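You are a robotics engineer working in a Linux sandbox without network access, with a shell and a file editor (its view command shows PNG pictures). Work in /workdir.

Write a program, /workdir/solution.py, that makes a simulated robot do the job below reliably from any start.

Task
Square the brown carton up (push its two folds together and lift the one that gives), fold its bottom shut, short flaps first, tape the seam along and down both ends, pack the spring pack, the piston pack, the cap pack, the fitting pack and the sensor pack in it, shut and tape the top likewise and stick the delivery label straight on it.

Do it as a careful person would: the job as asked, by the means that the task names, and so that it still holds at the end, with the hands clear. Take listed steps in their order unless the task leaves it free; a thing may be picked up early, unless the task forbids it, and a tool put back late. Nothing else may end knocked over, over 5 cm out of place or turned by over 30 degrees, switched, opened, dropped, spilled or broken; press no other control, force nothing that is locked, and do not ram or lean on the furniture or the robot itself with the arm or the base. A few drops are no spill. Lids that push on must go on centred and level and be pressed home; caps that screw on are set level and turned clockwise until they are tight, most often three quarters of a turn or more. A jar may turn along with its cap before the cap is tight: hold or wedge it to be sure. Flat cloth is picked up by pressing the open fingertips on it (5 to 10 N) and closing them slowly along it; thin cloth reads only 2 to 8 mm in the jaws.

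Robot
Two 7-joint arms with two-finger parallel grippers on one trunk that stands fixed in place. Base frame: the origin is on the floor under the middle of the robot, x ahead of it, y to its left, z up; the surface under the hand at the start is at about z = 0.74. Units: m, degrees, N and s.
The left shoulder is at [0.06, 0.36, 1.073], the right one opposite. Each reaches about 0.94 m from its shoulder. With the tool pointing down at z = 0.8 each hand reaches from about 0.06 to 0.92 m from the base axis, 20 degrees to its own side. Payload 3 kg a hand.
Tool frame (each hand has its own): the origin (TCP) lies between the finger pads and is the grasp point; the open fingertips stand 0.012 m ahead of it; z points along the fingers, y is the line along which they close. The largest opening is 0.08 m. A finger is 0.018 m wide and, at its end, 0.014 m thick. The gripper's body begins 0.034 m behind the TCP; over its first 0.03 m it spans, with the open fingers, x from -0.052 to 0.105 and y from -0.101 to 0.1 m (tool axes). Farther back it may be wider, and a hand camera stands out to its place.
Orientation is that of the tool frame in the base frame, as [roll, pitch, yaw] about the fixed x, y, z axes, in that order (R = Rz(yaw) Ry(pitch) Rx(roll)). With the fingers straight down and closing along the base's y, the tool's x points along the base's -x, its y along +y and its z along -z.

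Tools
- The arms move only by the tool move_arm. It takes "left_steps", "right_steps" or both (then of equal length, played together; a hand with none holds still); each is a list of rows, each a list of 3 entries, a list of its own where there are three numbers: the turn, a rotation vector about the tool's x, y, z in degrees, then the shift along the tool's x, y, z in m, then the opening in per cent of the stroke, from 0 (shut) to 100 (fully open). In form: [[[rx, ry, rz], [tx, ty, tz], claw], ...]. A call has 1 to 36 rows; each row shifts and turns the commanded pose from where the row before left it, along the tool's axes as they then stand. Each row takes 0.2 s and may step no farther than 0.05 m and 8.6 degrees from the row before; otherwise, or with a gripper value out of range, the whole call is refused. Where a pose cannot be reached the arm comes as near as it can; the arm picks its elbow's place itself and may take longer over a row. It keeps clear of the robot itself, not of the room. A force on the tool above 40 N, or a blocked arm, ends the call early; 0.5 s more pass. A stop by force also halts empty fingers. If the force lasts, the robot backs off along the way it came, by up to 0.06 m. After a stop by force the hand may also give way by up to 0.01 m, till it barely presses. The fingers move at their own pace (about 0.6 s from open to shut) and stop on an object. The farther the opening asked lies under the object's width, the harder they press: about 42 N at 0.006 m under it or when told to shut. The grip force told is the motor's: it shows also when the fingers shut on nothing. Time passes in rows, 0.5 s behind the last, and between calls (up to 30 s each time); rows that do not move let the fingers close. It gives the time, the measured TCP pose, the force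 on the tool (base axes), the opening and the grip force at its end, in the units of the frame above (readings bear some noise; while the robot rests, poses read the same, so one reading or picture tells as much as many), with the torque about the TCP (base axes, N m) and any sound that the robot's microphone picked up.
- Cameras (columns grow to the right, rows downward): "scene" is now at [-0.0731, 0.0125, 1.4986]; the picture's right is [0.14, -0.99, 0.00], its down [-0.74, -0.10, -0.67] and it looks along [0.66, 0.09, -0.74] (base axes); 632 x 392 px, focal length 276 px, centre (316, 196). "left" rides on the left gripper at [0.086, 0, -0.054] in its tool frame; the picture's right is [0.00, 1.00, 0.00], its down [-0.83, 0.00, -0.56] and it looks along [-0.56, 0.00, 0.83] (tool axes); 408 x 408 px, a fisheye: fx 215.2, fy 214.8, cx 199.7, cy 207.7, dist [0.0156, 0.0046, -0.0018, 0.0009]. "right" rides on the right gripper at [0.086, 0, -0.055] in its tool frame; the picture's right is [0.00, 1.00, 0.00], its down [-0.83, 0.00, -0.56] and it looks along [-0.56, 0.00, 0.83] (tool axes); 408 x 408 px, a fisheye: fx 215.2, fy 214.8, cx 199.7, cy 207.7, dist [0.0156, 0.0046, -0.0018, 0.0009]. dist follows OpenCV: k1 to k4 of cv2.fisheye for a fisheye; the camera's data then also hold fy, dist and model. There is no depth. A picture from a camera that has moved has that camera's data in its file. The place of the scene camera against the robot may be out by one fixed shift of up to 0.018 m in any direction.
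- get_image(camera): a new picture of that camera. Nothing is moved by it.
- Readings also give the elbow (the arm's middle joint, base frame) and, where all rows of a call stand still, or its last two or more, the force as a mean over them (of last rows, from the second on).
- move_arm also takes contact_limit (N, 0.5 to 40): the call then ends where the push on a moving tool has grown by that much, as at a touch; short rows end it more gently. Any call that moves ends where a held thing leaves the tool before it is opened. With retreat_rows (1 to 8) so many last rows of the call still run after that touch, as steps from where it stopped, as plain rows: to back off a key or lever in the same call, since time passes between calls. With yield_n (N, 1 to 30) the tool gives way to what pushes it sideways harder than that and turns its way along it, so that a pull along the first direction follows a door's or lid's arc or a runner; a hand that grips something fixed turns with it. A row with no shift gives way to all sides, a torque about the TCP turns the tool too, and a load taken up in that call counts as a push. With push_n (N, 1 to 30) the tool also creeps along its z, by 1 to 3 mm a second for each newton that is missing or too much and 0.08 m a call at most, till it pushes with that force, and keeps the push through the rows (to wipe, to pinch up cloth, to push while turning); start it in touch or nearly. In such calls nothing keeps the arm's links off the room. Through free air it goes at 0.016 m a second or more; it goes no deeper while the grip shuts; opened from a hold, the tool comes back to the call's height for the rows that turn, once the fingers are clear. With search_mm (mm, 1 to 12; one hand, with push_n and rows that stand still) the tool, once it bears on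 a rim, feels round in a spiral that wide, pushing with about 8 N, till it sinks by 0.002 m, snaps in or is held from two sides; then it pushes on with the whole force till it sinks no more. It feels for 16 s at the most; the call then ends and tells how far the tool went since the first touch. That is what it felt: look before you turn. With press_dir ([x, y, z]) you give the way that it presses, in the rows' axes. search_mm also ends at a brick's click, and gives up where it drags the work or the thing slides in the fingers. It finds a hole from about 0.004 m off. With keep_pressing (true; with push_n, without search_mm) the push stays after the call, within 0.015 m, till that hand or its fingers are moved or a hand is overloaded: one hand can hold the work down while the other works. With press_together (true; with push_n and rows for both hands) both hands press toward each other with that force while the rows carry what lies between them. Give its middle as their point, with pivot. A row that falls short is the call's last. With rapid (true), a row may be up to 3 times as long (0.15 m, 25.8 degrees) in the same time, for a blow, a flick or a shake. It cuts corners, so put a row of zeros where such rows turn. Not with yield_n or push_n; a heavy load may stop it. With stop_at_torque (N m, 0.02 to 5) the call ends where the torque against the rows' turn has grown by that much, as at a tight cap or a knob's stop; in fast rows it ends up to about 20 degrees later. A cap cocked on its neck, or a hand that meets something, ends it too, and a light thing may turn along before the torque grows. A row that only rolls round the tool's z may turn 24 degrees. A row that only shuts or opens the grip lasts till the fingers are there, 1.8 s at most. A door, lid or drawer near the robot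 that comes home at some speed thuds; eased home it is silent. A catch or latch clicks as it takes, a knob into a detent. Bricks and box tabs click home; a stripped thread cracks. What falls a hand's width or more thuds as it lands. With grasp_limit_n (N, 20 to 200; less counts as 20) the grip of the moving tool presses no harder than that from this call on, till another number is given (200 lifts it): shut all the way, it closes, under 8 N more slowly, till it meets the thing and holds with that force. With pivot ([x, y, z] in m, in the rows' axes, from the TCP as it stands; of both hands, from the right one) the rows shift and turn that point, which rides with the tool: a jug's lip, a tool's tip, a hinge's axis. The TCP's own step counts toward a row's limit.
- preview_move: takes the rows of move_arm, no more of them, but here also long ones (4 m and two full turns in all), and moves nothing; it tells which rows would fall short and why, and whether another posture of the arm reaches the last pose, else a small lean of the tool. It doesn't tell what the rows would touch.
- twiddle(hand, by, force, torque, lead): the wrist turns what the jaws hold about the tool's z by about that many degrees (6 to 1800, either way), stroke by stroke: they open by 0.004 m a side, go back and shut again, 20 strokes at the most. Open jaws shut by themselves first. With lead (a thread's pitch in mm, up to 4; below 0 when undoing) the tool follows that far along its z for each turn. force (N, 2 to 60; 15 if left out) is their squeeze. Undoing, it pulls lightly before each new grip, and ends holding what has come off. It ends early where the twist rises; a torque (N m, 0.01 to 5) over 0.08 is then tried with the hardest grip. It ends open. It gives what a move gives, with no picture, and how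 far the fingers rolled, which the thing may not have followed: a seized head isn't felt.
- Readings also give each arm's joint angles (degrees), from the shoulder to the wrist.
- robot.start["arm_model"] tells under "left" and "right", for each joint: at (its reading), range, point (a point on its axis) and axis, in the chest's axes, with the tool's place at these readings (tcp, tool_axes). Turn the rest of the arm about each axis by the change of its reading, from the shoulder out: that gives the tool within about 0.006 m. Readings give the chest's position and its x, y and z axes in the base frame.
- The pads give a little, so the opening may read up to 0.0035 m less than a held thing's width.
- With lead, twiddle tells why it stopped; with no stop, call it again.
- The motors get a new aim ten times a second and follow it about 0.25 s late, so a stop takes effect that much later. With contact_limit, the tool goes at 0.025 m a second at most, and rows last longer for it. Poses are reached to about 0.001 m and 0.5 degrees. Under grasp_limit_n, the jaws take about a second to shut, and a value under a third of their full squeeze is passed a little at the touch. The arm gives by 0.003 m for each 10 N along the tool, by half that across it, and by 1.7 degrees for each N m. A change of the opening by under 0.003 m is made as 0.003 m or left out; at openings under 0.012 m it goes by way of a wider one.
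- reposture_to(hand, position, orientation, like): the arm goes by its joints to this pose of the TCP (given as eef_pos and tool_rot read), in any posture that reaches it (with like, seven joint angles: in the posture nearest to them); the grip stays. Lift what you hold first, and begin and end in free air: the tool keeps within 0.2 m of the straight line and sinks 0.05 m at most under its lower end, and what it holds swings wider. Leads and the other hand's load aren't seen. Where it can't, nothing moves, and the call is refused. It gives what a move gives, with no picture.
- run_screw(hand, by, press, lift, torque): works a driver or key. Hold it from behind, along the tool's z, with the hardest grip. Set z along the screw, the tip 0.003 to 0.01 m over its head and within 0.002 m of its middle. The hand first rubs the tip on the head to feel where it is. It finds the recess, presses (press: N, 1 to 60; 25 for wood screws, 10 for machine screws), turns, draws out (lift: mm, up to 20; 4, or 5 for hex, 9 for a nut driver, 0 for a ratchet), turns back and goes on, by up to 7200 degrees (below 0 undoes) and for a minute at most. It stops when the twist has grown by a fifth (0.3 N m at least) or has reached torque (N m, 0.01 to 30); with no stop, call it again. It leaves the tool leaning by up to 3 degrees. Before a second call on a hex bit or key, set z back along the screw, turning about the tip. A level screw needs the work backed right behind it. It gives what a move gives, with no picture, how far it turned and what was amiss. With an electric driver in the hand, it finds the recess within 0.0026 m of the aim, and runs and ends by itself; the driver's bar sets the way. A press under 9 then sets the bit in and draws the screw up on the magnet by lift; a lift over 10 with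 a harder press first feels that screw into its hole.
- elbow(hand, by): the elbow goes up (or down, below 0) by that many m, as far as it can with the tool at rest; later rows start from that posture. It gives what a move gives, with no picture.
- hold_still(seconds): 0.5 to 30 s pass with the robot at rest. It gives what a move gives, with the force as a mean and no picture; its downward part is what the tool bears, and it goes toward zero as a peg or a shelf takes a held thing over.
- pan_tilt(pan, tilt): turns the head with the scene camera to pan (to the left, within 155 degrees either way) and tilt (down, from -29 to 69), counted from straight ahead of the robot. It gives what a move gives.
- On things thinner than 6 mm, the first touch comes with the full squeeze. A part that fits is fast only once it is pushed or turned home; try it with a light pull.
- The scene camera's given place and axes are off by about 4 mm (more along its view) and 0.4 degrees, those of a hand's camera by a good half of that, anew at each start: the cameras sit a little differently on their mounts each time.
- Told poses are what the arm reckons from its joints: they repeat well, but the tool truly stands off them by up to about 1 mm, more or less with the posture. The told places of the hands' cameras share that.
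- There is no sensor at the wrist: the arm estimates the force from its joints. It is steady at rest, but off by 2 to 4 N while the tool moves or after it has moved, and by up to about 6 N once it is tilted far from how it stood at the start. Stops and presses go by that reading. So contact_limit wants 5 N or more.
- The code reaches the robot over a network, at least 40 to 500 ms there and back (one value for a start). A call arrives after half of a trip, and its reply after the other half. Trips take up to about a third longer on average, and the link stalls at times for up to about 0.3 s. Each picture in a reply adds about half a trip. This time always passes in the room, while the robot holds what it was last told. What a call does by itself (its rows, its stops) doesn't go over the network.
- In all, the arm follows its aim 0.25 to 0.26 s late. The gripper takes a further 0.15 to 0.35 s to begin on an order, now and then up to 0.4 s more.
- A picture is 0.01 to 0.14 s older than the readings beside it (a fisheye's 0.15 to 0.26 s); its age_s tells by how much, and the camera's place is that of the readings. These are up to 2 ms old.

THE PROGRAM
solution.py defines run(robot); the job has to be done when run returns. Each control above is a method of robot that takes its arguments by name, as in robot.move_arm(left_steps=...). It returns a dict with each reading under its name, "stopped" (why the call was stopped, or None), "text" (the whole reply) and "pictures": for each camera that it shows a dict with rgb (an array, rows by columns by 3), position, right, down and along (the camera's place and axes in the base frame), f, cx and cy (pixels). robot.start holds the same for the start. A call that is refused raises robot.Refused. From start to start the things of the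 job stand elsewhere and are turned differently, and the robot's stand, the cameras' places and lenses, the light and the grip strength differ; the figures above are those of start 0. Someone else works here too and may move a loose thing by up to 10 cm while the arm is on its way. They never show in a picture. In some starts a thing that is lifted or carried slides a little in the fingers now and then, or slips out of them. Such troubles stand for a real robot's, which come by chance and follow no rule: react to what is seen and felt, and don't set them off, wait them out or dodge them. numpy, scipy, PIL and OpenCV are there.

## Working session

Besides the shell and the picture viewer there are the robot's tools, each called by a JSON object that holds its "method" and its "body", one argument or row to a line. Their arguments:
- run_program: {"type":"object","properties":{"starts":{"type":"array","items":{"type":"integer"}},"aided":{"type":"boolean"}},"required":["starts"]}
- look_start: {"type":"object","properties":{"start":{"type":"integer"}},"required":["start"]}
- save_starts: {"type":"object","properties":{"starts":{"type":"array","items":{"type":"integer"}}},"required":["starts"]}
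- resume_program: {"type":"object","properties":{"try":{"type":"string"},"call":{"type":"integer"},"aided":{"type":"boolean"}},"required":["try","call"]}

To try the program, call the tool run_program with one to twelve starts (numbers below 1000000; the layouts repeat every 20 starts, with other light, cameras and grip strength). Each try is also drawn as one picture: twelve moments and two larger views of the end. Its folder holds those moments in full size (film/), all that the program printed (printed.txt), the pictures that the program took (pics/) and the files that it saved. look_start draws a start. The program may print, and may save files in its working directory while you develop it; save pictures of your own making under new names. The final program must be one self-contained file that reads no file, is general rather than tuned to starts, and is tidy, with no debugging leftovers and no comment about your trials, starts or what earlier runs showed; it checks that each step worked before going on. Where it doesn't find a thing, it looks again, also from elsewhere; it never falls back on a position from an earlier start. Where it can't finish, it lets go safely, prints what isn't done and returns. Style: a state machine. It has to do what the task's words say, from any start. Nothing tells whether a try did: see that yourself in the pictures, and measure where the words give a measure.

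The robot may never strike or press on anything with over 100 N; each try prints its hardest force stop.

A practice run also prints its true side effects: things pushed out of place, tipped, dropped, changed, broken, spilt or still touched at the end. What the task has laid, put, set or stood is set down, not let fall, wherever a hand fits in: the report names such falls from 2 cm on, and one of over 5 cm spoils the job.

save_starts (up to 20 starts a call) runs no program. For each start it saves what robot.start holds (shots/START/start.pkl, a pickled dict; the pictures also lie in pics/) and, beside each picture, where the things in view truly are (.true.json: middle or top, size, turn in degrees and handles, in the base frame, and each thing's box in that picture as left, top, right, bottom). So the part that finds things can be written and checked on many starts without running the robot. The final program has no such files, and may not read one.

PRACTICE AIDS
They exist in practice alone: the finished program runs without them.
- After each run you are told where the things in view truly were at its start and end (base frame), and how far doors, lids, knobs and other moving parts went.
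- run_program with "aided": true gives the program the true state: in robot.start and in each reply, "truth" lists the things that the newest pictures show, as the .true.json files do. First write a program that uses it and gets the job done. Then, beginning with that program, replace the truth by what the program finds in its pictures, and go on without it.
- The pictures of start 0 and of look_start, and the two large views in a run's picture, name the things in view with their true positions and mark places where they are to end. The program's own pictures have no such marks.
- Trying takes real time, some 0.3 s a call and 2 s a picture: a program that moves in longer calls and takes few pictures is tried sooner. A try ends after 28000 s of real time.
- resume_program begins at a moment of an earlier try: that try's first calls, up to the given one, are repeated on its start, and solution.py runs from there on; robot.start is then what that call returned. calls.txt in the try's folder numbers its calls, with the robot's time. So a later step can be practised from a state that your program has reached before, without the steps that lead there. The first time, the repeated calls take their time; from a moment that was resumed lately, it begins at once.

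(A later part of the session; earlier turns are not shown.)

```bash
cd /workdir; sed -n 311,600p src/50_job*
```

```text
        arms.lead_both(lambda side: [pinch(side, first[side] * (1 - k / 4), spot, box.skew + (90 - box.skew) * k / 4)
                                     for k, spot in enumerate(spots_between(box.spot, goal, 4), 1)], step=0.01)
        arms.lead_both(lambda side: [pinch(side, angle) for angle in sweep(0, -90, 5)])
        if not box.upright:
            arms.wait(8)
        arms.lead_both(lambda side: [pinch(side, angle) for angle in sweep(-90, -42, 5)]
                       + [pinch_pose(goal, box.upright, side, -42)])
        arms.jaws(HANDS, 0.03)
        self.carrying = ()
        arms.lead_both(lambda side: [pinch_pose(goal, box.upright, side, -42).backed(0.06)])
        self.see_box(spot=goal, skew=90, left=-45, right=-45)
        if abs(self.box.skew - 90) > 6 or max(self.box.left, self.box.right) > -25:
            return self.splay
        self.finished(1)
        return self.pack if self.box.upright else self.shut

    # -- states: shutting and taping

    def shut(self):
        """Folds the short flaps in and, holding them down, the long ones over them."""
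        self.see_box()
        box, upright, arms = self.box.spot, self.box.upright, self.arms
        if max(self.box.left, self.box.right) > -25:
            return self.splay
        first = min(self.box.short, 40) - 5
        self.go_both(lambda side: short_flap_pose(box, upright, side, first, 0.008))
        for hand in HANDS:
            angles = *sweep(first, 98, 7), 98, 98, *sweep(98, 0, 14)
            arms.lead(hand, *(short_flap_pose(box, upright, SIDE[hand], angle) for angle in angles), step=0.015)
        self.expect_box(short=45)

        def long_flap(side, angles, standoff=0.0):
            return [long_flap_pose(box, upright, side, angle, standoff) for angle in angles]
        under = {side: long_flap(side, [angle], 0.018)[0] for side, angle in ((1, self.box.left), (-1, self.box.right))}
        self.go_both(lambda side: under[1].shifted(0.05 * box.left) if side > 0 else short_flaps_hold(box, upright, 0.11))
        arms.move({"left": [under[1]], "right": [short_flaps_hold(box, upright, 0.06)]})
        arms.lead("right", short_flaps_hold(box, upright, 0.001), step=0.006)
        arms.lead("left", *long_flap(1, sweep(self.box.left, 55, 6)), step=0.012)
        arms.lead("right", short_flaps_hold(box, upright, 0.001).backed(0.09), step=0.02)
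        arms.lead("left", *long_flap(1, sweep(55, 90, 7)), step=0.012)
        outside = under[-1].shifted(-0.05 * box.left)
        arms.lead("right", outside.at_height(arms.aims["right"].at[2] + 0.03), outside, under[-1])
        arms.lead("right", *long_flap(-1, sweep(self.box.right, 90, 7)), step=0.012)
        arms.wait(2)
        arms.lead_both(lambda side: long_flap(side, sweep(90, 35, 10)) + long_flap(side, [30], 0.02), step=0.02)
        self.see_box(left=40, right=40, short=86)
        if min(self.box.left, self.box.right) < 20:
            raise Trouble("a long flap did not stay folded")
        self.finished(5 if upright else 2)
        return self.tape

    def slide_box(self, goal):
        """Slides and turns the box between both hands."""
        for _ in range(3):
            now, upright = self.box.spot, self.box.upright
            if now.distance(goal) < 0.012 and abs(now.yaw - goal.yaw) < 4:
                return
            self.go_both(lambda side: hug_pose(now, upright, side, 0.012))
            self.arms.lead_both(lambda side: [hug_pose(spot, upright, side, -0.002) for spot in [now, *spots_between(now, goal, 8)]]
                                + [hug_pose(goal, upright, side, 0.012)], step=0.01)
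            self.see_box(spot=goal)
        raise Trouble("the box did not slide to its place")

    def take_gun(self):
        scene, arms = self.scene, self.arms
        views = []
        for offset in (0.0, 0.06, -0.06):
            self.go("right", gun_grasp(scene.gun).opened(0.05).shifted(vec(0, offset, HOVER + 0.04 + abs(offset))))
            views += arms.look("right")
            gun = find_gun(views, scene.gun)
            if gun:
                break
        else:
            raise Trouble("the tape gun was not found")
        scene.gun, pose = gun, gun_grasp(gun)
        self.go("right", pose.shifted(0.04 * Z))
        if arms.lead("right", pose, contact_limit=10) and arms.aims["right"].at[2] > pose.at[2] + 0.004:
            raise Trouble("the fingers met something on their way to the tape gun")
        arms.grip(["right"], 0.022, 0.003)
        self.has_gun = True
        arms.lead("right", pose.shifted(0.02 * Z), step=0.005)
        arms.lead("right", pose.at_height(1.0))

    def return_gun(self):
        arms, pose = self.arms, gun_grasp(self.scene.gun) if self.has_gun else None
        if self.has_gun and arms.opening("right") > 0.012:
            arms.lead("right", arms.aims["right"].at_height(max(1.05, arms.aims["right"].at[2])), pose.at_height(1.05),
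                      pose.shifted(0.025 * Z))
            arms.lead("right", pose.shifted(-0.002 * Z), contact_limit=9)
            arms.jaws(["right"], 0.05)
            arms.lead("right", pose.shifted(HOVER * Z))
        self.has_gun = False

    def tape(self):
        """Runs the tape up the far end, along the seam and down the near end, and cuts it."""
        if self.entries["tape"] > 1:
            self.see_box()
        self.slide_box(self.scene.taping)
        box, upright, arms = self.box.spot, self.box.upright, self.arms

        def roller(*stations):
            return [roller_pose(box, upright, *station) for station in stations]
        self.take_gun()
        beside = roller((0.0, 0.04, 8))[0].shifted(-0.2 * box.left)
        arms.lead("right", beside)
        self.go("left", seam_hold(box, upright, 0.075))
        arms.lead("left", *(seam_hold(box, upright, rise) for rise in (0.055, 0.04, 0.025, 0.012, -0.007)), step=0.007)
        arms.lead("right", *roller((0.1, 0.04, 8), (0.147, 0.03, 8), (0.145, -0.055, 6)), step=0.03)
        arms.lead("right", *roller((0.125, -0.055, 5), (0.125, -0.055, 5)), step=0.004)
        arms.lead("right", *roller((0.125, -0.005, 5), (0.122, 0.004, 8), (0.117, 0.008, 8), (0.1, 0.007, 8), (0.05, 0.007, 8)),
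                  step=0.006)
        arms.lead("left", seam_hold(box, upright, 0.012).shifted(0.02 * Z), edge_hold(box, upright, 0.03).shifted(0.04 * box.left),
                  edge_hold(box, upright, 0.01))
        arms.lead("left", edge_hold(box, upright, -0.01), step=0.005)
        arms.lead("right", *roller((-0.1, 0.007, 20), (-0.123, 0.007, 20), (-0.144, 0.008, 40), (-0.144, -0.012, 82)), step=0.008)
        arms.lead("right", *roller((-0.132, -0.012, 82), (-0.132, -0.012, 82), (-0.132, -0.05, 82)), step=0.004)
        arms.lead("right", *roller((-0.145, -0.05, 82), (-0.143, -0.055, 30)), step=0.01)
        arms.lead("right", *roller((-0.136, -0.055, 30), (-0.136, -0.055, 30)), step=0.003)
        clear = roller((-0.16, -0.055, 30))[0]
        arms.lead("right", clear, clear.shifted(-0.14 * box.left), step=0.02)
        arms.lead("left", edge_hold(box, upright, 0.04))
        self.return_gun()
        self.see_box(left=90, right=90, short=90)
        if not self.is_taped():
            return self.tape
        self.finished(6 if upright else 3)
        return self.label if upright else self.turn_over

    def is_taped(self):
        box, upright = self.box.spot, self.box.upright
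        self.go_both(lambda side: end_view(box, upright, side))
        return min(tape_cover(self.arms.look(*HANDS), box, upright)) > 0.6

    def turn_over(self):
        """Tips the box onto its far end and on onto its taped bottom, held between both hands."""
        if self.entries["turn_over"] > 1:
            self.see_box()
        self.slide_box(self.scene.work)
        box, goal = self.box.spot, self.scene.work
        self.roll_box(box, goal, -180, (-0.045, 0.165), (0.05, 0.1685), 0.247)
        self.roll_box(goal, goal, -90, (-0.022, 0.1685), (0.045, 0.092), 0.205)
        self.arms.lead_both(lambda side: [squeeze_pose(goal.point(0.045, 0, 0.1), goal, side, 0, 0.03)])
        self.box = Standing(goal, True)
        return self.splay

    def roll_box(self, now, goal, roll, grip, landing, height):
        """A quarter turn; the grip and its landing are given as (along, height)."""
        arms = self.arms

        def hold(side, spot, place, angle, gap=-0.009):
            return squeeze_pose(spot.point(place[0], 0, place[1]), spot, side, angle, gap)
        if roll == -180:
            self.go_both(lambda side: hold(side, now, grip, roll, 0.03))
        arms.lead_both(lambda side: [hold(side, now, grip, roll, 0.012)], step=0.02)
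        arms.lead_both(lambda side: [hold(side, now, grip, roll)] * 3, step=0.007)
        if (arms.force("left") - arms.force("right")) @ now.left < 16:
            raise Trouble("the hands do not feel the box between them")
        self.carrying = HANDS
        angles = sweep(0, 90, 6)
        places = [(grip[0] + (landing[0] - grip[0]) * angle / 90, height) for angle in angles]
        arms.lead_both(lambda side: [hold(side, now, (grip[0], height), roll)]
                       + [hold(side, goal, place, roll + angle) for place, angle in zip(places, angles)]
                       + [hold(side, goal, (landing[0], landing[1] + 0.012), roll + 90)], step=0.02)
        arms.lead_both(lambda side: [hold(side, goal, landing, roll + 90), hold(side, goal, landing, roll + 90, 0.012)], step=0.004)
        self.carrying = ()

    # -- states: packing and labelling

    def packing_way(self, pack):
        """Where the held pack goes, as (along, left, floor) in turn.

        The hand only fits in near the middle, so the first three packs push each other
        toward the near end, and the last two go on top of the second and the third.
        """
        below = list(self.packed.values())
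        if len(below) < 3:
            return ([(-0.031, -0.012, 0.02), (-0.042, -0.012, 0.007)],
                    [(0.012, -0.012, 0.007), (-0.029, -0.012, 0.007)],
                    [(0.015, -0.012, 0.012), (-0.001, -0.012, 0.012), (0.015, -0.012, 0.012), (0.015, -0.012, 0.0035)])[len(below)]
        along, left, top = below[len(below) - 2]
        return [(np.clip(along + 0.01 * (along < -0.02), -0.04, 0.015), np.clip(left, -0.035, 0), top)]

    def pack(self):
        """Puts the next pack in the box."""
        scene, arms = self.scene, self.arms
        if not scene.packs:
            self.finished(4)
            return self.shut
        pack = next(iter(scene.packs.values()))
        if not pack.spot and self.is_packed(pack, 0.007):
            return self.pack
        self.find_lost_packs()
        pack = scene.packs[pack.name]
        grasp = scene.grasp(pack, scene.obstacles(pack.name), True)
        if not grasp:
            zones = scene.work_zones()[-1:]
            if not self.make_room([pack], zones) and not self.make_room(list(scene.packs.values())[1:], zones):
                raise Trouble(f"the hand cannot get at the {pack.name}")
            return self.pack
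        if not self.pick(pack, grasp):
            return self.pack
        stations = self.packing_way(pack)
        way = [packing_pose(self.box.spot, pack, *station) for station in stations]
        self.go("left", way[0].at_height(TABLE + HINGE[True] + pack.height), pack.height)
        arms.lead("left", way[0].shifted(0.045 * Z), step=0.015)
        if arms.lead("left", *way, contact_limit=12) and arms.aims["left"].at[2] > TABLE + HINGE[True] - 0.012:
            raise Trouble(f"the {pack.name} does not go into the box")
        arms.jaws(["left"], pack.width + 0.009)
        self.carrying = ()
        arms.lead("left", arms.aims["left"].shifted(0.025 * Z), way[0].at_height(TABLE + 0.2), step=0.02)
        if not self.is_packed(pack, stations[-1][2]):
            raise Trouble(f"the {pack.name} is not seen in the box")
        return self.pack

    def is_packed(self, pack, floor):
        """Looks into the box and notes where the packs lie in it."""
        box = self.box.spot
        self.go_alone("left", inspecting_pose(box))
        view = self.arms.look("left")[0]
        for other in PACKS:
            top = self.packed[other.name][2] if other.name in self.packed else floor + pack.height
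            place = find_packed(view, other, box, top) if other.name in (pack.name, *self.packed) else None
            if place is not None:
                self.packed[other.name] = place
        if pack.name in self.packed:
            del self.scene.packs[pack.name]
        return pack.name in self.packed

    def take_label(self):
        """Slips a finger under the label's free end, shuts the jaws on it and peels it off."""
        scene, arms = self.scene, self.arms
        views = []
        for azimuth in (180, 140, 220):
            self.go_alone("left", watching(scene.label.point(0, 0, FEEDER[2]), scene.label.yaw + azimuth, 10, 0.15))
            views += arms.look("left")
            label = find_label(views, scene.area, scene.label)
            if label:
                break
        else:
            raise Trouble("the label was not found")
        scene.label = label

        def jaw(forward, up, opening):
            return label_jaw(label, FEEDER[2], forward, up, 50, opening)
        self.go("left", jaw(-0.06, -0.01, 0.04))
        arms.lead("left", jaw(-0.0265, -0.012, 0.04), jaw(-0.0265, 0.003, 0.04), jaw(-0.01, 0.012, 0.04), step=0.005)
        arms.lead("left", *(jaw(-0.01, 0.012, opening) for opening in (0.032, 0.024, 0.016, 0.008, 0, 0, 0, 0)), grasp_limit_n=20)
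        arms.lead("left", jaw(-0.02, 0.025, 0), jaw(-0.045, 0.05, 0), jaw(-0.075, 0.08, 0), jaw(-0.115, 0.12, 0), step=0.008)

    def label(self):
        """Lays the label on one half of the top and rubs it down."""
        if self.entries["label"] > 1:
            self.see_box()
        self.slide_box(self.scene.work)
        arms, height = self.arms, HINGE[True] + CARD
        goal = self.box.spot.shifted(-0.036 * self.box.spot.left)
        self.take_label()

        def jaw(forward, up, opening=0.0):
            return label_jaw(goal, height, forward, up, 55, opening)
        self.go("left", jaw(0.024, 0.095), 0.09)
        arms.lead("left", jaw(0.024, 0.076), jaw(-0.003, 0.033), jaw(-0.009, 0.0127), step=0.006)
        self.go("right", label_press(goal, height + 0.012, 0.046).backed(0.04))
        arms.lead("right", *(label_press(goal, height + rise, 0.046) for rise in (0.012, -0.003)), step=0.008)
        arms.lead("left", *(jaw(-0.009, 0.0127, opening) for opening in (0.01, 0.02, 0.03, 0.03, 0.03)))
        arms.lead("left", jaw(-0.03, 0.0127, 0.03), jaw(-0.06, 0.03, 0.03), step=0.006)
        self.go("left", aside_pose(1))
        for along in (0.04, 0.0, -0.04):
            arms.lead("right", *(label_press(goal, height + rise, along) for rise in (0.012, -0.004, -0.004, 0.012)), step=0.008)
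        self.go("right", park_pose(goal, -1))
        stuck = find_label_on(arms.look("right"), goal, height)
        if not stuck or abs(stuck.yaw - goal.yaw) > 8:
            raise Trouble("the label does not lie straight on the box")
        self.finished(7)
        return None


def run(robot):
    job = Job(robot)
    job.run(job.survey)
```

```bash
cd /workdir; cat build lg dev/overlay.py dev/mock.py dev/armgap.py dev/ed.py dev/vl.py; cat dev/kin.py
```

```text
#!/usr/bin/env python3
"""./build final | ./build [resume=RUN:CALL] [halt=EXPR] [trouble=N] [extra=FILE]"""
import sys,glob,base64,re
src='\n\n'.join(open(f).read().strip('\n')+'\n' for f in sorted(glob.glob('/workdir/src/*.py')))
if 'final' not in sys.argv:
    o=dict(a.split('=',1) for a in sys.argv[1:]); res=''
    if 'resume' in o:
        r,c=o['resume'].split(':'); d,=glob.glob(f'/workdir/runs/{r}*'); res=base64.b64encode(open(f'{d}/snap{int(c):03d}.pkl','rb').read()).decode()
    states=sorted(set(re.findall(r'(?:return|else) self\.(\w+)(?= if|\n)',src[src.index('class Job'):]))&set(re.findall(r'    def (\w+)\(self\):',src))|{'survey'})
    src+=f"\n\nSTATES={states}\nMAX_TROUBLE={o.get('trouble',3)}\nHALT={'lambda name,job: '+o['halt'] if 'halt' in o else None}\nRESUME='{res}'\n"+open('/workdir/dev/overlay.py').read()
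    if 'extra' in o: src+=open(o['extra']).read()
    print(states)
compile(src,'solution.py','exec'); open('/workdir/solution.py','w').write(src)
#!/usr/bin/env python3
"""./lg RUN [from [to]] : condensed log"""
import sys,re,glob
d=sorted(glob.glob(f'/workdir/runs/{sys.argv[1]}'))or sorted(glob.glob(f'/workdir/runs/{sys.argv[1]}*'))
a=int(sys.argv[2]) if len(sys.argv)>2 else 0; b=int(sys.argv[3]) if len(sys.argv)>3 else 9999
for r in d:
  print('#',r); n=0
  for l in open(r+'/log.txt'):
    l=re.sub(r'\{["\'](left|right) joints allow.*?(\}|$)','',l.rstrip()); l=re.sub(r"\{'(taken|stops so).*?\}",'',l)
    m=re.match(r'(\d+) ',l)
    if m: n=int(m[1])
    if not a<=n<=b: continue
    if m and ('get_image' in l or 'look:' in l):
        t=re.findall(r'\S+=\S+',l); t=[x for x in t if not re.search('_[BT]=-?0$|inside|leaflet|feeder',x)]
        if t: print('    ',' '.join(t)[:200])
        continue
    l=re.sub(r'\S*(inside|leaflet)=\S+','',l); l=re.sub(r'\S+_[BT]=-?0\b','',l)
    l=re.sub(r' (\w+>)+(\w+>\w+:)',r' \2',l); l=l.replace('; the commanded pose is now the measured one','').replace('the force on the tool changed by as much as was asked; the commanded pose now l','touch').replace('stopped in ','')
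    print(re.sub(r'  +',' ',l)[:260])


# ======================================================= development overlay
import base64, builtins, pickle, sys, time, traceback
np.set_printoptions(linewidth=250, suppress=True, precision=4)
_log = open('log.txt', 'w', buffering=1)
_st = dict(n=0, t0=time.time(), job=None, tr={})
def log(*a): builtins.print(*a, file=_log)
def print(*a):
    log('!!!!', *a); builtins.print(f"[{_st['n']}]", ' '.join(map(str, a))[:150])
def _plain(o):
    if isinstance(o, tuple) and hasattr(o, '_fields'): return ('@', type(o).__name__, [_plain(x) for x in o])
    if isinstance(o, (tuple, list)): return type(o)(_plain(x) for x in o)
    if type(o) is dict: return {k: _plain(v) for k, v in o.items()}
    return o
def _rich(o):
    if isinstance(o, tuple) and len(o) == 3 and isinstance(o[0], str) and o[0] == '@': return globals()[o[1]](*[_rich(x) for x in o[2]])
    if isinstance(o, (tuple, list)): return type(o)(_rich(x) for x in o)
    if type(o) is dict: return {k: _rich(v) for k, v in o.items()}
    return o
def _f(v, k=1, d=0): return '(' + ','.join('%.*f' % (d, x * k) for x in v) + ')'
def _truth(r):
    out = []
    for t in r.get('truth') or []:
        n = t['name'].replace('brown carton', 'C').replace(' flap', '').replace(' pack', '').replace('bottom', 'B').replace('top', 'T').replace(' ', '_')
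        if 'now' in t: v, s = vec(t['now']) / 1.5, '%.0f' % t['now']
        else: v, s = vec(*[x * 700 for x in t.get('centre', (0, 0, 0))], t.get('yaw') or 0, t.get('tilt') or 0), _f(t.get('centre', ()), 1000) + 'y%.0f' % (t.get('yaw') or 0) + ('t%.0f' % t['tilt'] if t.get('tilt') else '')
        if n not in _st['tr'] or abs(v - _st['tr'][n]).max() > 1:
            _st['tr'][n] = v; out.append(n + '=' + s)
    return ' '.join(out)
_KNOWN = None
class Proxy:
    def __init__(s, robot): s._r = robot; s.start = robot.start; s.Refused = robot.Refused
    def __getattr__(s, name):
        def call(**kw):
            fr = [f for f in traceback.extract_stack() if f.name not in ('call', '<lambda>', '<genexpr>', 'move', 'play', 'lead', 'lead_both', 'run', '_run', 'state', 'wrapped') and 'solution' in f.filename]
            where = '>'.join(f.name for f in fr[1:]) + ':%d' % fr[0].lineno if fr else ''
            _st['n'] += 1
            try: r = getattr(s._r, name)(**kw)
            except s.Refused as e: log(_st['n'], name, where, 'REFUSED', e); raise
            line = '%d %.0fs %s %s' % (_st['n'], r.get('time_s', -1), '' if name == 'move_arm' else name + ' ' + kw.get('camera', ''), where)
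            job = _st['job']
            for h in HANDS:
                if h + '_steps' in kw or kw.get('hand') == h:
                    p = Pose(vec(*r[h + '_eef_pos']), Rotation.from_euler('xyz', r[h + '_tool_rot'], degrees=True).as_matrix())
                    d = deviation(job.arms.aims[h], p); q = vec(*r[h + '_joint angles'])
                    m = np.minimum(q - vec(-164, -99, -164, 6, -164, -33, -209), vec(164, 99, 164, 174, 164, 179, 119) - q)
                    line += ' %s%s' % (h[0].upper(), _f(p.at, 1000))
                    if np.linalg.norm(r[h + '_ft_force']) > 3.5: line += 'F' + _f(r[h + '_ft_force'])
                    if d[0] > .002 or d[1] > 1.5: line += ' miss%.0f/%.0f' % (d[0] * 1000, d[1])
                    if r[h + '_gripper_force'] > 5: line += ' o%.1f/%.0fN' % (r[h + '_opening'] * 1000, r[h + '_gripper_force'])
                    if m.min() < 6 or d[0] > .012: line += ' q' + _f(q)
            if r.get('stopped'): line += ' STOP ' + r['stopped'][:110]
            extra = {k: v for k, v in r.items() if k not in s.start and k not in ('truth', 'pictures') and not any(w in k for w in ('mean', 'allow a turn', 'taken', 'stops so far', 'stopped in'))}
            if extra: line += ' ' + str(extra)[:220]
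            log(line, _truth(r))
            return r
        return call
def _draw(tag, views, faces):
    ims = []
    for view in views[-4:]:
        im = cv2.resize(np.clip(view.picture['rgb'] * 1.25 * (0.6 + 0.4 * view.free[..., None]), 0, 255).astype(np.uint8), None, fx=1.5, fy=1.5, interpolation=cv2.INTER_CUBIC)
        for f in faces:
            for o in view.project(np.concatenate([f[:, :, None], edge_points(f, 6)], 2)).reshape(len(f), -1, 2):
                cv2.polylines(im, [np.round((o * 1.5 + .25) * 16).astype(np.int32)], True, (0, 255, 255), 1, cv2.LINE_AA, 4)
        ims.append(im[:560])
    cv2.imwrite('f%03d_%s.jpg' % (_st['n'], tag), np.hstack(ims)[..., ::-1])
def _wrap(owner, name, after):
    get, put = (owner.get, owner.__setitem__) if isinstance(owner, dict) else (lambda n: getattr(owner, n), lambda n, v: setattr(owner, n, v))
    inner = get(name)
    def wrapped(*a, **k):
        r = inner(*a, **k); after(r, *a, **k); return r
    put(name, wrapped)
def _sp(s): return 'None' if s is None else '(%.0f,%.0f)y%.1f' % (s.x * 1000, s.y * 1000, s.yaw)
G = globals()
_wrap(G, 'find_carton', lambda r, views, faces, *a: (log('   SEE carton', _sp(r[0]), _f(r[1], 1, 1), 'q%.2f' % r[2]), _draw('carton', views, [faces(r[0], *r[1])])))
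_wrap(G, 'find_pack', lambda r, views, ways, *a: (log('   SEE', ways[0].name, _sp(r and r.spot), r and r.height), len(views) == 1 and _draw('pack', views, [r.block().faces()] if r else [])))
_wrap(G, 'find_gun', lambda r, views, *a: (log('   SEE gun', _sp(r)), len(views) == 1 and _draw('gun', views, [gun_faces(r)] if r else [])))
_wrap(G, 'find_label', lambda r, views, *a: (log('   SEE label', _sp(r)), len(views) == 1 and _draw('label', views, [label_block(r, FEEDER[2]).faces()] if r else [])))
_wrap(G, 'find_label_on', lambda r, views, g, h: (log('   SEE stuck label', _sp(r), 'goal', _sp(g)), _draw('stuck', views, [label_block(r, h).faces()] if r else [])))
_wrap(G, 'find_packed', lambda r, view, pack, box, top: (log('   SEE packed', pack.name, r is not None and _f(r, 1000)), _draw('inside', [view], [])))
_wrap(G, 'tape_cover', lambda r, views, *a: (log('   SEE tape', _f(r, 1, 2)), _draw('tape', views, [])))
_wrap(Scene, 'survey', lambda r, s, views: (log('   SURVEY', r, s.leaflet and _f(s.leaflet, 1000), *[_sp(x) for x in (s.opening, s.work, s.taping)]), s.gun and s.label and _draw('survey', views, [p.block().faces() for p in s.packs.values() if p.spot] + [s.carton[1], gun_faces(s.gun), label_block(s.label, FEEDER[2]).faces()])))
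def _keep(views, arms, *hands):
    for h, v in zip(hands, views):
        pic = dict(v.picture, rgb=cv2.imencode('.png', v.picture['rgb'])[1])
        pickle.dump((pic, _plain([arms.pose(h), arms.pose(HANDS[1 - HANDS.index(h)])]), arms.casts[h]), open('v%03d%s.pkl' % (_st['n'], h[0]), 'wb'))
_wrap(Arms, 'look', _keep)
class Halt(BaseException): pass
def shot(name):
    r = _st['job'].arms.robot.get_image(camera='scene')
    cv2.imwrite('f%03d_%s.jpg' % (_st['n'], name), cv2.resize(r['pictures']['scene']['rgb'], None, fx=2, fy=2, interpolation=cv2.INTER_CUBIC)[..., ::-1])
def _state(name):
    inner = getattr(Job, name)
    def state(job):
        log('==== %s (call %d, real %.0f s)' % (name, _st['n'], time.time() - _st['t0']))
        if HALT and HALT(name, job): raise Halt
        d = dict(state=name, n=_st['n'], job={k: v for k, v in vars(job).items() if k not in ('arms', 'scene')}, scene=vars(job.scene),
                 arms={k: v for k, v in vars(job.arms).items() if k not in ('robot', 'reading')})
        pickle.dump(_plain(d), open('snap%03d.pkl' % _st['n'], 'wb'))
        try: return inner(job)
        except Trouble:
            shot('trouble'); _st['troubles'] = _st.get('troubles', 0) + 1
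            if _st['troubles'] > MAX_TROUBLE: print('HALT', sys.exc_info()[1]); raise Halt
            raise
    state.__name__ = name
    setattr(Job, name, state)
for _n in STATES: _state(_n)
def run(robot):
    job = _st['job'] = Job(Proxy(robot)); first = job.survey
    if RESUME:
        d = _rich(pickle.loads(base64.b64decode(RESUME)))
        vars(job).update(d['job']); vars(job.scene).update(d['scene']); vars(job.arms).update(d['arms'])
        job.entries.clear(); first = getattr(job, d['state']); _st['n'] = d['n']
    try: job.run(first)
    except Halt: print('halted')
    except Exception: print(traceback.format_exc()[-150:]); log(traceback.format_exc())
    print('real %.0f s' % (time.time() - _st['t0']))
import sys,traceback; sys.path.insert(0,'/workdir/dev')
from kin import ARM
__name__='x'
exec(open('/workdir/dev/layouts.py').read())
for f in ('20_poses','30_arms','40_scene','50_job'): exec(compile(open(f'/workdir/src/{f}.py').read(),f,'exec'))
class Mock:
    class Refused(Exception): pass
    def __init__(s):
        s.start=pickle.load(open('/workdir/shots/0/start.pkl','rb')); s.r={k:v for k,v in s.start.items()}; s.t=0; s.n=0
        s.q={h:ARM[h].q0 for h in HANDS}; s.p={h:Pose(vec(*s.r[h+'_eef_pos']),DOWN,.08) for h in HANDS}
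    def where(s): return '>'.join(f'{f.name}:{f.lineno}' for f in traceback.extract_stack() if f.filename=='50_job' and f.name not in('run','<lambda>'))
    def move_arm(s,**k):
        s.n+=1; N=max(len(k.get(h+'_steps',[])) for h in HANDS); assert 0<N<=36; s.t+=.2*N+.8; bad={}; hh=1
        for i in range(N):
          for h in HANDS:
            if h+'_steps' not in k: continue
            r,t,o=k[h+'_steps'][i]; assert np.linalg.norm(r)<8.6 and np.linalg.norm(t)<.05,(r,t,s.where())
            p=s.p[h]; p=s.p[h]=Pose(p.at+p.axes@t,p.axes@turn(vec(*r),1),o*.0008)
            A=ARM[h]; q,e=A.ik(p.at,p.axes,s.q[h],2,w=.5,pref=A.q0); q,e=A.ik(p.at,p.axes,q,12); s.q[h]=q
            if e>.003: bad[h]=(round(e,3),np.round(p.at,2),np.round(q))
          P=[hand_points(round(s.p[h].opening,2))@s.p[h].axes.T+s.p[h].at for h in HANDS]
          if np.linalg.norm(s.p['left'].at-s.p['right'].at)<.35: hh=min(hh,cKDTree(P[0]).query(P[1])[0].min())
          for h,pts in zip(HANDS,P):
            c=clearance(pts,job.scene.fixtures()[:2]+job.scene.fixtures()[5:]) if job.scene.gun else 1
            if min(c,pts[:,2].min()-TABLE+.001)<0: bad['hit'+h]=round(c,3),round(pts[:,2].min(),3)
          if job.done==6 and 'slide' not in s.where():
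            c=Block(job.box.spot,span(.247),span(.167),(0,.107)).clearance(np.vstack(P))
            if c<.002: bad['box']=round(c,3)
        if hh<.015: bad['hands']=round(hh,3)
        if bad: print('  ',s.where(),str(bad).replace('np.float64',''))
        for h in HANDS:
            p=s.p[h]; s.r.update({h+'_eef_pos':p.at,h+'_tool_rot':Rotation.from_matrix(p.axes).as_euler('xyz',degrees=True),h+'_opening':p.opening if p.opening>0 or not job.has_gun else .022,h+'_joint angles':s.q[h],h+'_gripper_force':20,h+'_ft_force':(0,SIDE[h]*20,0) if 'roll_box' in s.where() else (0,0,0)})
        s.r['stopped']='touch' if 'press' in s.where() and 'contact_limit' in k else None
        return dict(s.r)
    def hold_still(s,seconds): s.t+=seconds; return dict(s.r)
    def reposture_to(s,hand,**k):
        print('   ease',hand,s.where(),np.round(s.q[hand])); p=s.p[hand]; s.q[hand]=ARM[hand].ik(p.at,p.axes,ARM[hand].q0)[0]; s.t+=3; s.r[hand+'_joint angles']=s.q[hand]; return dict(s.r)
from scipy.spatial import cKDTree
pics=[0]
def look(s,*h): pics[0]+=len(h); return [None]*len(h)
Arms.look=look; Arms.grip=lambda s,h,*a: s.jaws(h,0.0)
find_carton=lambda v,f,g,a,sp:(g,a[0],1); find_gun=lambda v,g:g; find_label=lambda v,a,g:g; find_label_on=lambda v,g,h:g; tape_cover=lambda *a:[1]
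find_packed=lambda v,p,b,t:vec({'p':-.05,'c':.015}.get(p.name[0],-.09),-.02,t)
Scene.find_packs=lambda s,v,n:list(n)
def survey(s,v):
    s.leaflet=L['leaflet']; s.gun=L['gun']; s.label=L['label']; s.packs={p.name:p.at(sp) for p,sp in L['packs'].items()}; s.carton=(L['flat'],flat_block(L['flat']).faces())
    t=L['table']; g=ground(0); loc=t.spot.local(g)
    s.area=((loc[...,0]>t.along[0])&(loc[...,1]>t.left[0])&(loc[...,1]<t.left[1])&(g[...,0]<s.leaflet[0])).astype(np.uint8)
    s.opening,s.work,s.taping=s.opening_spot(),s.work_spot(),s.taping_spot(); return True
Scene.survey=survey
for k in map(int,sys.argv[1:]):
    L=layout(k); m=Mock(); job=Job(m); pics[0]=0; print('LAYOUT',k); job.run(job.survey); print('sim',round(m.t),'calls',m.n,'pics',pics[0])
import sys; sys.path.insert(0,'/workdir/dev')
from kin import *
def pts(h,q):
    p,R,P,A=ARM[h].fk(np.array(q,float))
    z=R[:,2]
    chain=[P[1],P[2],P[3],P[4],P[6],p-.107*z,p-.05*z]
    return chain
names=['upper','elb','fore','w56','l7','hand']
def gaps(ql,qr):
    a,b=pts('left',ql),pts('right',qr); out=[]
    for i in range(6):
        for j in range(6):
            A=np.linspace(a[i],a[i+1],20); B=np.linspace(b[j],b[j+1],20)
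            out.append((round(float(np.linalg.norm(A[:,None]-B[None],axis=2).min()),3),names[i],names[j]))
    return sorted(out)[:6]
if __name__=='__main__':
    print(np.round(ARM['left'].pt,3),np.round(ARM['left'].tcp,3))
    for ql,qr in (((29,12,24,114,-19,42,51),(33,17,-21,102,11,55,-4)),((36,33,8,73,-10,76,37),(51,-15,-35,135,-16,57,13))):
        print(gaps(ql,qr)); print(np.round(pts('left',ql),3).tolist()); print(np.round(pts('right',qr),3).tolist())
def sub(f,a,b):
    f='/workdir/src/'+{'base':'00_base','vision':'10_vision','poses':'20_poses','arms':'30_arms','scene':'40_scene','job':'50_job'}[f]+'.py'
    s=open(f).read(); assert s.count(a)==1,(f,a,s.count(a)); open(f,'w').write(s.replace(a,b))
def cut(f,a,z,b):
    """replace from the start of a up to the start of z"""
    f='/workdir/src/'+{'base':'00_base','vision':'10_vision','poses':'20_poses','arms':'30_arms','scene':'40_scene','job':'50_job'}[f]+'.py'
    s=open(f).read(); assert s.count(a)==1,(f,a,s.count(a)); i=s.index(a); j=s.index(z,i+1) if z else len(s); open(f,'w').write(s[:i]+b+s[j:])
import sys,glob,pickle,time
for f in ('00_base','10_vision','20_poses','30_arms','40_scene','50_job'): exec(compile(open(f'/workdir/src/{f}.py').read(),f,'exec'))
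np.set_printoptions(linewidth=250,suppress=True,precision=3)
def _rich(o):
    if isinstance(o, tuple) and len(o) == 3 and isinstance(o[0], str) and o[0] == '@': return globals()[o[1]](*[_rich(x) for x in o[2]])
    if isinstance(o, (tuple, list)): return type(o)(_rich(x) for x in o)
    if type(o) is dict: return {k: _rich(v) for k, v in o.items()}
    return o
def load(run,*calls):
    out=[]
    for c in calls:
        for f in sorted(glob.glob(f'/workdir/runs/{run}/v{c:03d}?.pkl')):
            pic,poses,cast=pickle.load(open(f,'rb')); me,other=_rich(poses)
            v=View(dict(pic,rgb=cv2.imdecode(pic['rgb'],1)),me); v.hide(hand_faces(other,HAND_PARTS)); out.append(v.balance(cast))
    return out
def snap(run,c): return _rich(pickle.load(open(f'/workdir/runs/{run}/snap{c:03d}.pkl','rb')))
def draw(path,views,faces,k=1.5):
    ims=[]
    for view in views:
        im=cv2.resize(np.clip(view.picture['rgb']*1.25*(0.6+0.4*view.free[...,None]),0,255).astype(np.uint8),None,fx=k,fy=k,interpolation=cv2.INTER_CUBIC)
        for f in faces:
            for o in view.project(np.concatenate([f[:,:,None],edge_points(f,6)],2)).reshape(len(f),-1,2):
                cv2.polylines(im,[np.round((o*k+(k-1)/2)*16).astype(np.int32)],True,(0,255,255),1,cv2.LINE_AA,4)
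        ims.append(im[:int(374*k)])
    cv2.imwrite(path,np.hstack(ims)[...,::-1])
def sp(s): return 'None' if s is None else '(%.0f,%.0f)y%.1f'%(s.x*1000,s.y*1000,s.yaw)
import pickle, math, numpy as np
from scipy.spatial.transform import Rotation as Rot
_s=pickle.load(open('/workdir/shots/0/start.pkl','rb'))
CH=np.array([0,0,1.073])
def _rm(a,t):
    K=np.array([[0,-a[2],a[1]],[a[2],0,-a[0]],[-a[1],a[0],0]]); return np.eye(3)+math.sin(t)*K+(1-math.cos(t))*K@K
class Arm:
    def __init__(s,h):
        m=_s['arm_model'][h]; s.h=h
        s.q0=np.array(m['at']); s.lo,s.hi=np.array(m['range']).T
        s.pt=np.array(m['point'])+CH; s.ax=np.array(m['axis']); s.ax/=np.linalg.norm(s.ax,axis=1)[:,None]
        s.tcp=np.array(m['tcp'])+CH; s.R=Rot.from_matrix(np.array(m['tool_axes']).T).as_matrix()
    def fk(s,q):
        R=np.eye(3); t=np.zeros(3); P=[];A=[]
        for i in range(7):
            P.append(R@s.pt[i]+t); A.append(R@s.ax[i])
            M=_rm(s.ax[i],math.radians(q[i]-s.q0[i])); t=R@(s.pt[i]-M@s.pt[i])+t; R=R@M
        return R@s.tcp+t,R@s.R,np.array(P),np.array(A)
    def ik(s,p,R,q,it=60,pref=None,w=0.0):
        q=np.array(q,float)
        for _ in range(it):
            p1,R1,P,A=s.fk(q)
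            e=np.r_[p-p1,0.3*Rot.from_matrix(R@R1.T).as_rotvec()]
            J=np.vstack([np.cross(A,p1-P).T,0.3*A.T])
            n=np.linalg.norm(e)
            if n<2e-4 and not w: break
            if n>0.08: e*=0.08/n
            free=np.ones(7,bool)
            for k in range(3):
                Jf=J*free; Ji=Jf.T@np.linalg.inv(Jf@Jf.T+1e-4*np.eye(6)); d=np.degrees(Ji@e)
                if w:
                    mid=(s.lo+s.hi)/2; x=(q-mid)/((s.hi-s.lo)/2)
                    g=-20*x**7*w+(0 if pref is None else 0.1*w*(pref-q))
                    d+=((np.eye(7)-Ji@Jf)@(g*free))
                bad=((q+d<s.lo+1)&(d<0))|((q+d>s.hi-1)&(d>0))
                if not (bad&free).any(): break
                free&=~bad
            q=np.clip(q+d*free,s.lo+1,s.hi-1)
        p1,R1,P,A=s.fk(q)
        return q,np.linalg.norm(p-p1)+0.3*Rot.from_matrix(R@R1.T).magnitude()
    def margin(s,q): return np.minimum(q-s.lo,s.hi-q).min()
    def solutions(s,p,R,n=30,seed=0):
        rng=np.random.default_rng(seed); out=[]
        for i in range(n):
            q=s.q0+rng.normal(size=7)*[40,25,40,20,60,40,90] if i else s.q0
            q,e=s.ik(p,R,np.clip(q,s.lo+5,s.hi-5),40)
            if e>2e-3: continue
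            q,e=s.ik(p,R,q,30,w=1); q,e=s.ik(p,R,q)
            if e<1e-3 and all(np.abs(q-o).max()>25 for o in out): out.append(q)
        return sorted(out,key=lambda q:-s.margin(q))
    def follow(s,poses,q,w=0.5,name=''):
        """continue from q through the poses; prints worst error, margin, lowest elbow and wrist"""
        p0,R0,_,_=s.fk(q); worst=0; mg=99; le=lw=9; Q=[]
        for t in poses:
            p,R=t[0],t[1]
            rv=Rot.from_matrix(R0.T@R).as_rotvec(); k=max(1,math.ceil(np.linalg.norm(p-p0)/0.04),math.ceil(np.degrees(np.linalg.norm(rv))/8))
            for j in range(1,k+1):
                pp=p0+(p-p0)*j/k; RR=R0@Rot.from_rotvec(rv*j/k).as_matrix()
                q,e=s.ik(pp,RR,q,3,w=w); q,e=s.ik(pp,RR,q,15)
                P=s.fk(q)[2]; worst=max(worst,e); mg=min(mg,s.margin(q)); le=min(le,P[3,2]); lw=min(lw,P[4,2])
            p0,R0=p,R; Q.append(q)
        if name: print('%-28s %s err %.4f margin %3.0f elbow z %.2f wrist z %.2f q'%(name,s.h[0],worst,mg,le,lw),np.round(q).astype(int))
        return q,worst,mg,Q
ARM={h:Arm(h) for h in ('left','right')}
def V(*a): return np.array(a, float)
def unit(v): v=np.asarray(v,float); return v/np.linalg.norm(v)
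def rot(axis, deg): return Rot.from_rotvec(unit(axis)*math.radians(deg)).as_matrix()
X,Y,Z=np.eye(3)
def frame(z, x):
    z=unit(z); x=unit(np.asarray(x,float)-z*np.dot(x,z)); return np.column_stack([x,np.cross(z,x),z])
def sd(t): return math.sin(math.radians(t))
def cd(t): return math.cos(math.radians(t))
```

```bash
cd /workdir; ls dev; cat dev/ex11.py | head -80; echo ------; cat dev/ex9.py | head -60
```

```text
armgap.py
base0.py
cam.py
coll.py
common0.py
crop.py
ed.py
ex1.py
ex10.py
ex11.py
ex12.py
ex13.py
ex14.py
ex15.py
ex16.py
ex17.py
ex18.py
ex19.py
ex2.py
ex20.py
ex21.py
ex22.py
ex3.py
ex4.py
ex5.py
ex6.py
ex7.py
ex8.py
ex9.py
geo.py
ikt.py
kin.py
layouts.py
mock.py
mont.py
overlay.py
plant.py
tv.py
vl.py
def main(robot):
    b=Bot(robot)
    C=V(0.6125,-0.133,0.922); a=V(cd(4),sd(4),0); w=V(-sd(4),cd(4),0)
    RH=frame(-Z*cd(45)+w*sd(45),w)
    def H(dz,back=0.0): return (C-0.022*w+dz*Z-RH@V(-0.019,0,-0.034)-back*RH[:,2],RH,0.0)
    def F(th,off=0.0,r=0.048): return long_pose(C+0.08*w-0.045*a,-w,th,r=r,lean=50,off=off)
    def G(th,off=0.0,r=0.048): return long_pose(C-0.08*w+0.045*a,w,th,r=r,lean=50,off=off)
    b.go(right=[(V(0.6,-0.35,1.12),yawR(0),0.0),(V(0.6,-0.25,1.12),yawR(-60)),H(0.12)],left=[(V(0.55,0.2,1.05),yawR(-80)),up(F(-46,0.03),0.03*w+0.04*Z),F(-46,0.02)])
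    b.go(right=H(0.07)); b.look('scene','s0'); allang(b,'above')
    for dz in (0.05,0.04,0.03,0.02,0.01,0.004,0.0):
        b.go(right=H(dz),step=0.006); allang(b,'H %g'%dz)
    b.look('scene','s1'); b.show()
    t0=-46
    for t in (-10,10,25,40,55):
        b.go(left=[F(x) for x in np.linspace(t0,t,5)[1:]],step=0.012); allang(b,'F %d'%t); t0=t
    b.look('scene','s2')
    b.go(right=H(0.0,0.09),step=0.02); allang(b,'H out')
    for t in (70,85,90):
        b.go(left=[F(x) for x in np.linspace(t0,t,3)[1:]],step=0.012); allang(b,'F %d'%t); t0=t
    b.look('scene','s3')
    # right long flap, camera up
    def G(th,off=0.0,r=0.05):
        n=-w*cd(th)+Z*sd(th); R=frame(-Z*cd(50)+w*sd(50),w)
        P=C-0.08*w+0.045*a+r*(w*sd(th)+Z*cd(th))+(0.0035+off+0.009*abs(R[:,0]@n))*n
        return (P-0.0125*R[:,2],R,0.08)
    b.go(right=[up(H(0.0,0.09),-0.12*w+0.02*Z),up(G(-46,0.03),-0.05*w+0.03*Z),G(-46,0.02)]); b.look('scene','s4'); allang(b,'G beside')
    t0=-46
    for t in (-10,25,55,75,90):
        b.go(right=[G(x) for x in np.linspace(t0,t,5)[1:]],step=0.012); allang(b,'G %d'%t); t0=t
    b.look('scene','s5'); b.show()
    b.go(left=[F(x) for x in (80,70,60,50,40)]+[F(30,0.02),up(F(30,0.02),0.1*w+0.05*Z)],right=[G(x) for x in (80,70,60,50,40)]+[G(30,0.02),up(G(30,0.02),-0.1*w+0.05*Z)],step=0.02)
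    b.look('scene','s6'); allang(b,'free'); carton(b)
------
def main(robot):
    b=Bot(robot)
    C=V(0.617,-0.131,0.918)
    def both(th,off=0.0,**k):
        return dict(left=flat_pose(C-0.12*X,X,th,off=off,**k),right=flat_pose(C+0.12*X,-X,th,off=off,**k))
    def sweep(t0,t1,**k):
        W=[both(t,r=np.interp(t,[70,100],[0.055,0.04]),**k) for t in np.linspace(t0,t1,2+int(abs(t1-t0)/8))]
        b.go(left=[w['left'] for w in W],right=[w['right'] for w in W],step=0.012); allang(b,'fold %d'%t1)
    G=both(0,0.012)
    b.go(left=[(V(0.5,0.12,1.1),DOWN,0.08),up(G['left'],0.08*Z)],right=[(V(0.65,-0.4,1.1),yawR(60),0.08),(V(0.7,-0.3,1.1),yawR(150),0.08),up(G['right'],0.08*Z)])
    b.go(**G,step=0.02); b.look('scene','s0'); allang(b,'beside'); b.show()
    sweep(0,20); sweep(20,45); sweep(45,70); sweep(70,90); b.show()
    sweep(90,30); sweep(30,90)
    for i in range(3): b.wait(6); allang(b,'hold')
    sweep(90,30); b.wait(5); b.look('scene'); allang(b,'rest')
    sweep(30,100); b.look('scene','s1'); sweep(100,30)
    G=both(30)
    b.go(left=[up(G['left'],0.1*Z),(V(0.5,0.15,1.1),yawR(-45))],right=[up(G['right'],0.1*Z),(V(0.65,-0.4,1.1),yawR(90))]); b.look('scene','s9'); allang(b,'free')
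```

```bash
cd /workdir; ./lg 054_start4 90 140
```

```text
# /workdir/runs/054_start4
90 181s :1583 L(624,-47,966)F(-1,4,0) o3.2/42N R(556,-292,966) o3.0/42N C_front_B=-43 C_back_B=-43
91 183s jaws:1585 L(624,-48,965) R(556,-291,965)
92 184s :1587 L(624,-8,1009) R(556,-331,1010)
93 187s see_carton>go_both:1588 L(519,-14,1098) miss4/1 R(519,-321,1099)
94 188s reposture_to see_carton>ease:1588 R(518,-321,1099)
 SEE carton (582,-168)y-1.1 (86.4,16.7,10.8,0.4) q0.75
==== splay (call 97, real 373 s)
98 192s see_carton>go_both:1567 L(514,-15,1098) R(509,-319,1098)
99 193s reposture_to see_carton>ease:1567 R(509,-319,1098)
 SEE carton (586,-168)y-0.5 (90.0,-51.7,-43.3,1.7) q0.72
103 199s go_both:1574 L(622,-1,989) R(550,-324,1001)
104 200s :1575 L(621,-41,958) R(551,-289,965)
105 202s grip>jaws:1576 L(621,-41,958) o3.2/42N R(551,-289,964) o3.0/42N C=(580,-251,872)y-1t90 C_back_B=-52
106 204s :1578 L(624,-88,982) o3.2/42N R(557,-252,982) o3.0/42N C=(586,-253,874)y0t91 C_front_B=-2 C_back_B=1
107 208s :1580 L(624,-30,922)F(-2,4,4) miss2/0 o3.2/42N R(556,-310,922)F(-0,-2,3) o3.0/42N C=(585,-254,871)y0t90 C_front_B=-90 C_back_B=-90
108 217s hold_still wait:1582
109 220s :1583 L(624,-49,966) o3.2/42N R(556,-291,966) o3.0/42N C_front_B=-42 C_back_B=-42
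110 222s jaws:1585 L(623,-49,966) R(556,-291,966)
111 223s :1587 L(624,-10,1009) R(555,-331,1010)
112 226s see_carton>go_both:1588 L(518,-20,1098) miss2/0 R(519,-322,1099)
113 227s reposture_to see_carton>ease:1588 R(519,-322,1099)
 SEE carton (590,-171)y-0.3 (89.5,-52.3,-42.4,0.9) q0.72
==== shut (call 116, real 460 s)
117 230s see_carton>go_both:1598 L(520,-18,1099) R(518,-322,1099)
118 231s reposture_to see_carton>ease:1598 R(518,-322,1099)
 SEE carton (590,-171)y-0.3 (89.5,-49.0,-42.4,0.9) q0.71
122 236s go_both:1603 L(458,-138,1040) miss67/15 q(29,12,24,114,-19,42,51) R(697,-198,1053) miss82/12 q(33,17,-21,102,11,55,-4) {'left hand out of reach, approached as far as the arm can': 'row 11 (row 11: the arm would meet the other arm; short by 0.009 m and
!!!! Trouble in state shut: a hand did not get to its pose
124 237s release:1330 L(458,-137,1040) R(697,-197,1053)
125 240s go_both:1330 L(501,260,1100) R(499,-500,1098) miss2/0
==== shut (call 125, real 481 s)
126 243s see_carton>go_both:1598 L(520,-18,1098) R(517,-322,1098)
127 244s reposture_to see_carton>ease:1598 R(517,-322,1098)
 SEE carton (590,-171)y-0.5 (89.5,-49.0,-42.4,0.6) q0.71
131 252s go_both:1603 L(459,-138,1040) miss67/14 q(42,11,12,114,-15,42,48) R(698,-198,1052) miss81/12 q(29,16,-17,102,10,55,-2) {'left hand out of reach, approached as far as the arm can': 'row 11 (row 11: the arm would meet the other arm; short by 0.009 m and
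!!!! HALT a hand did not get to its pose
!!!! halted
!!!! real 500 s
```

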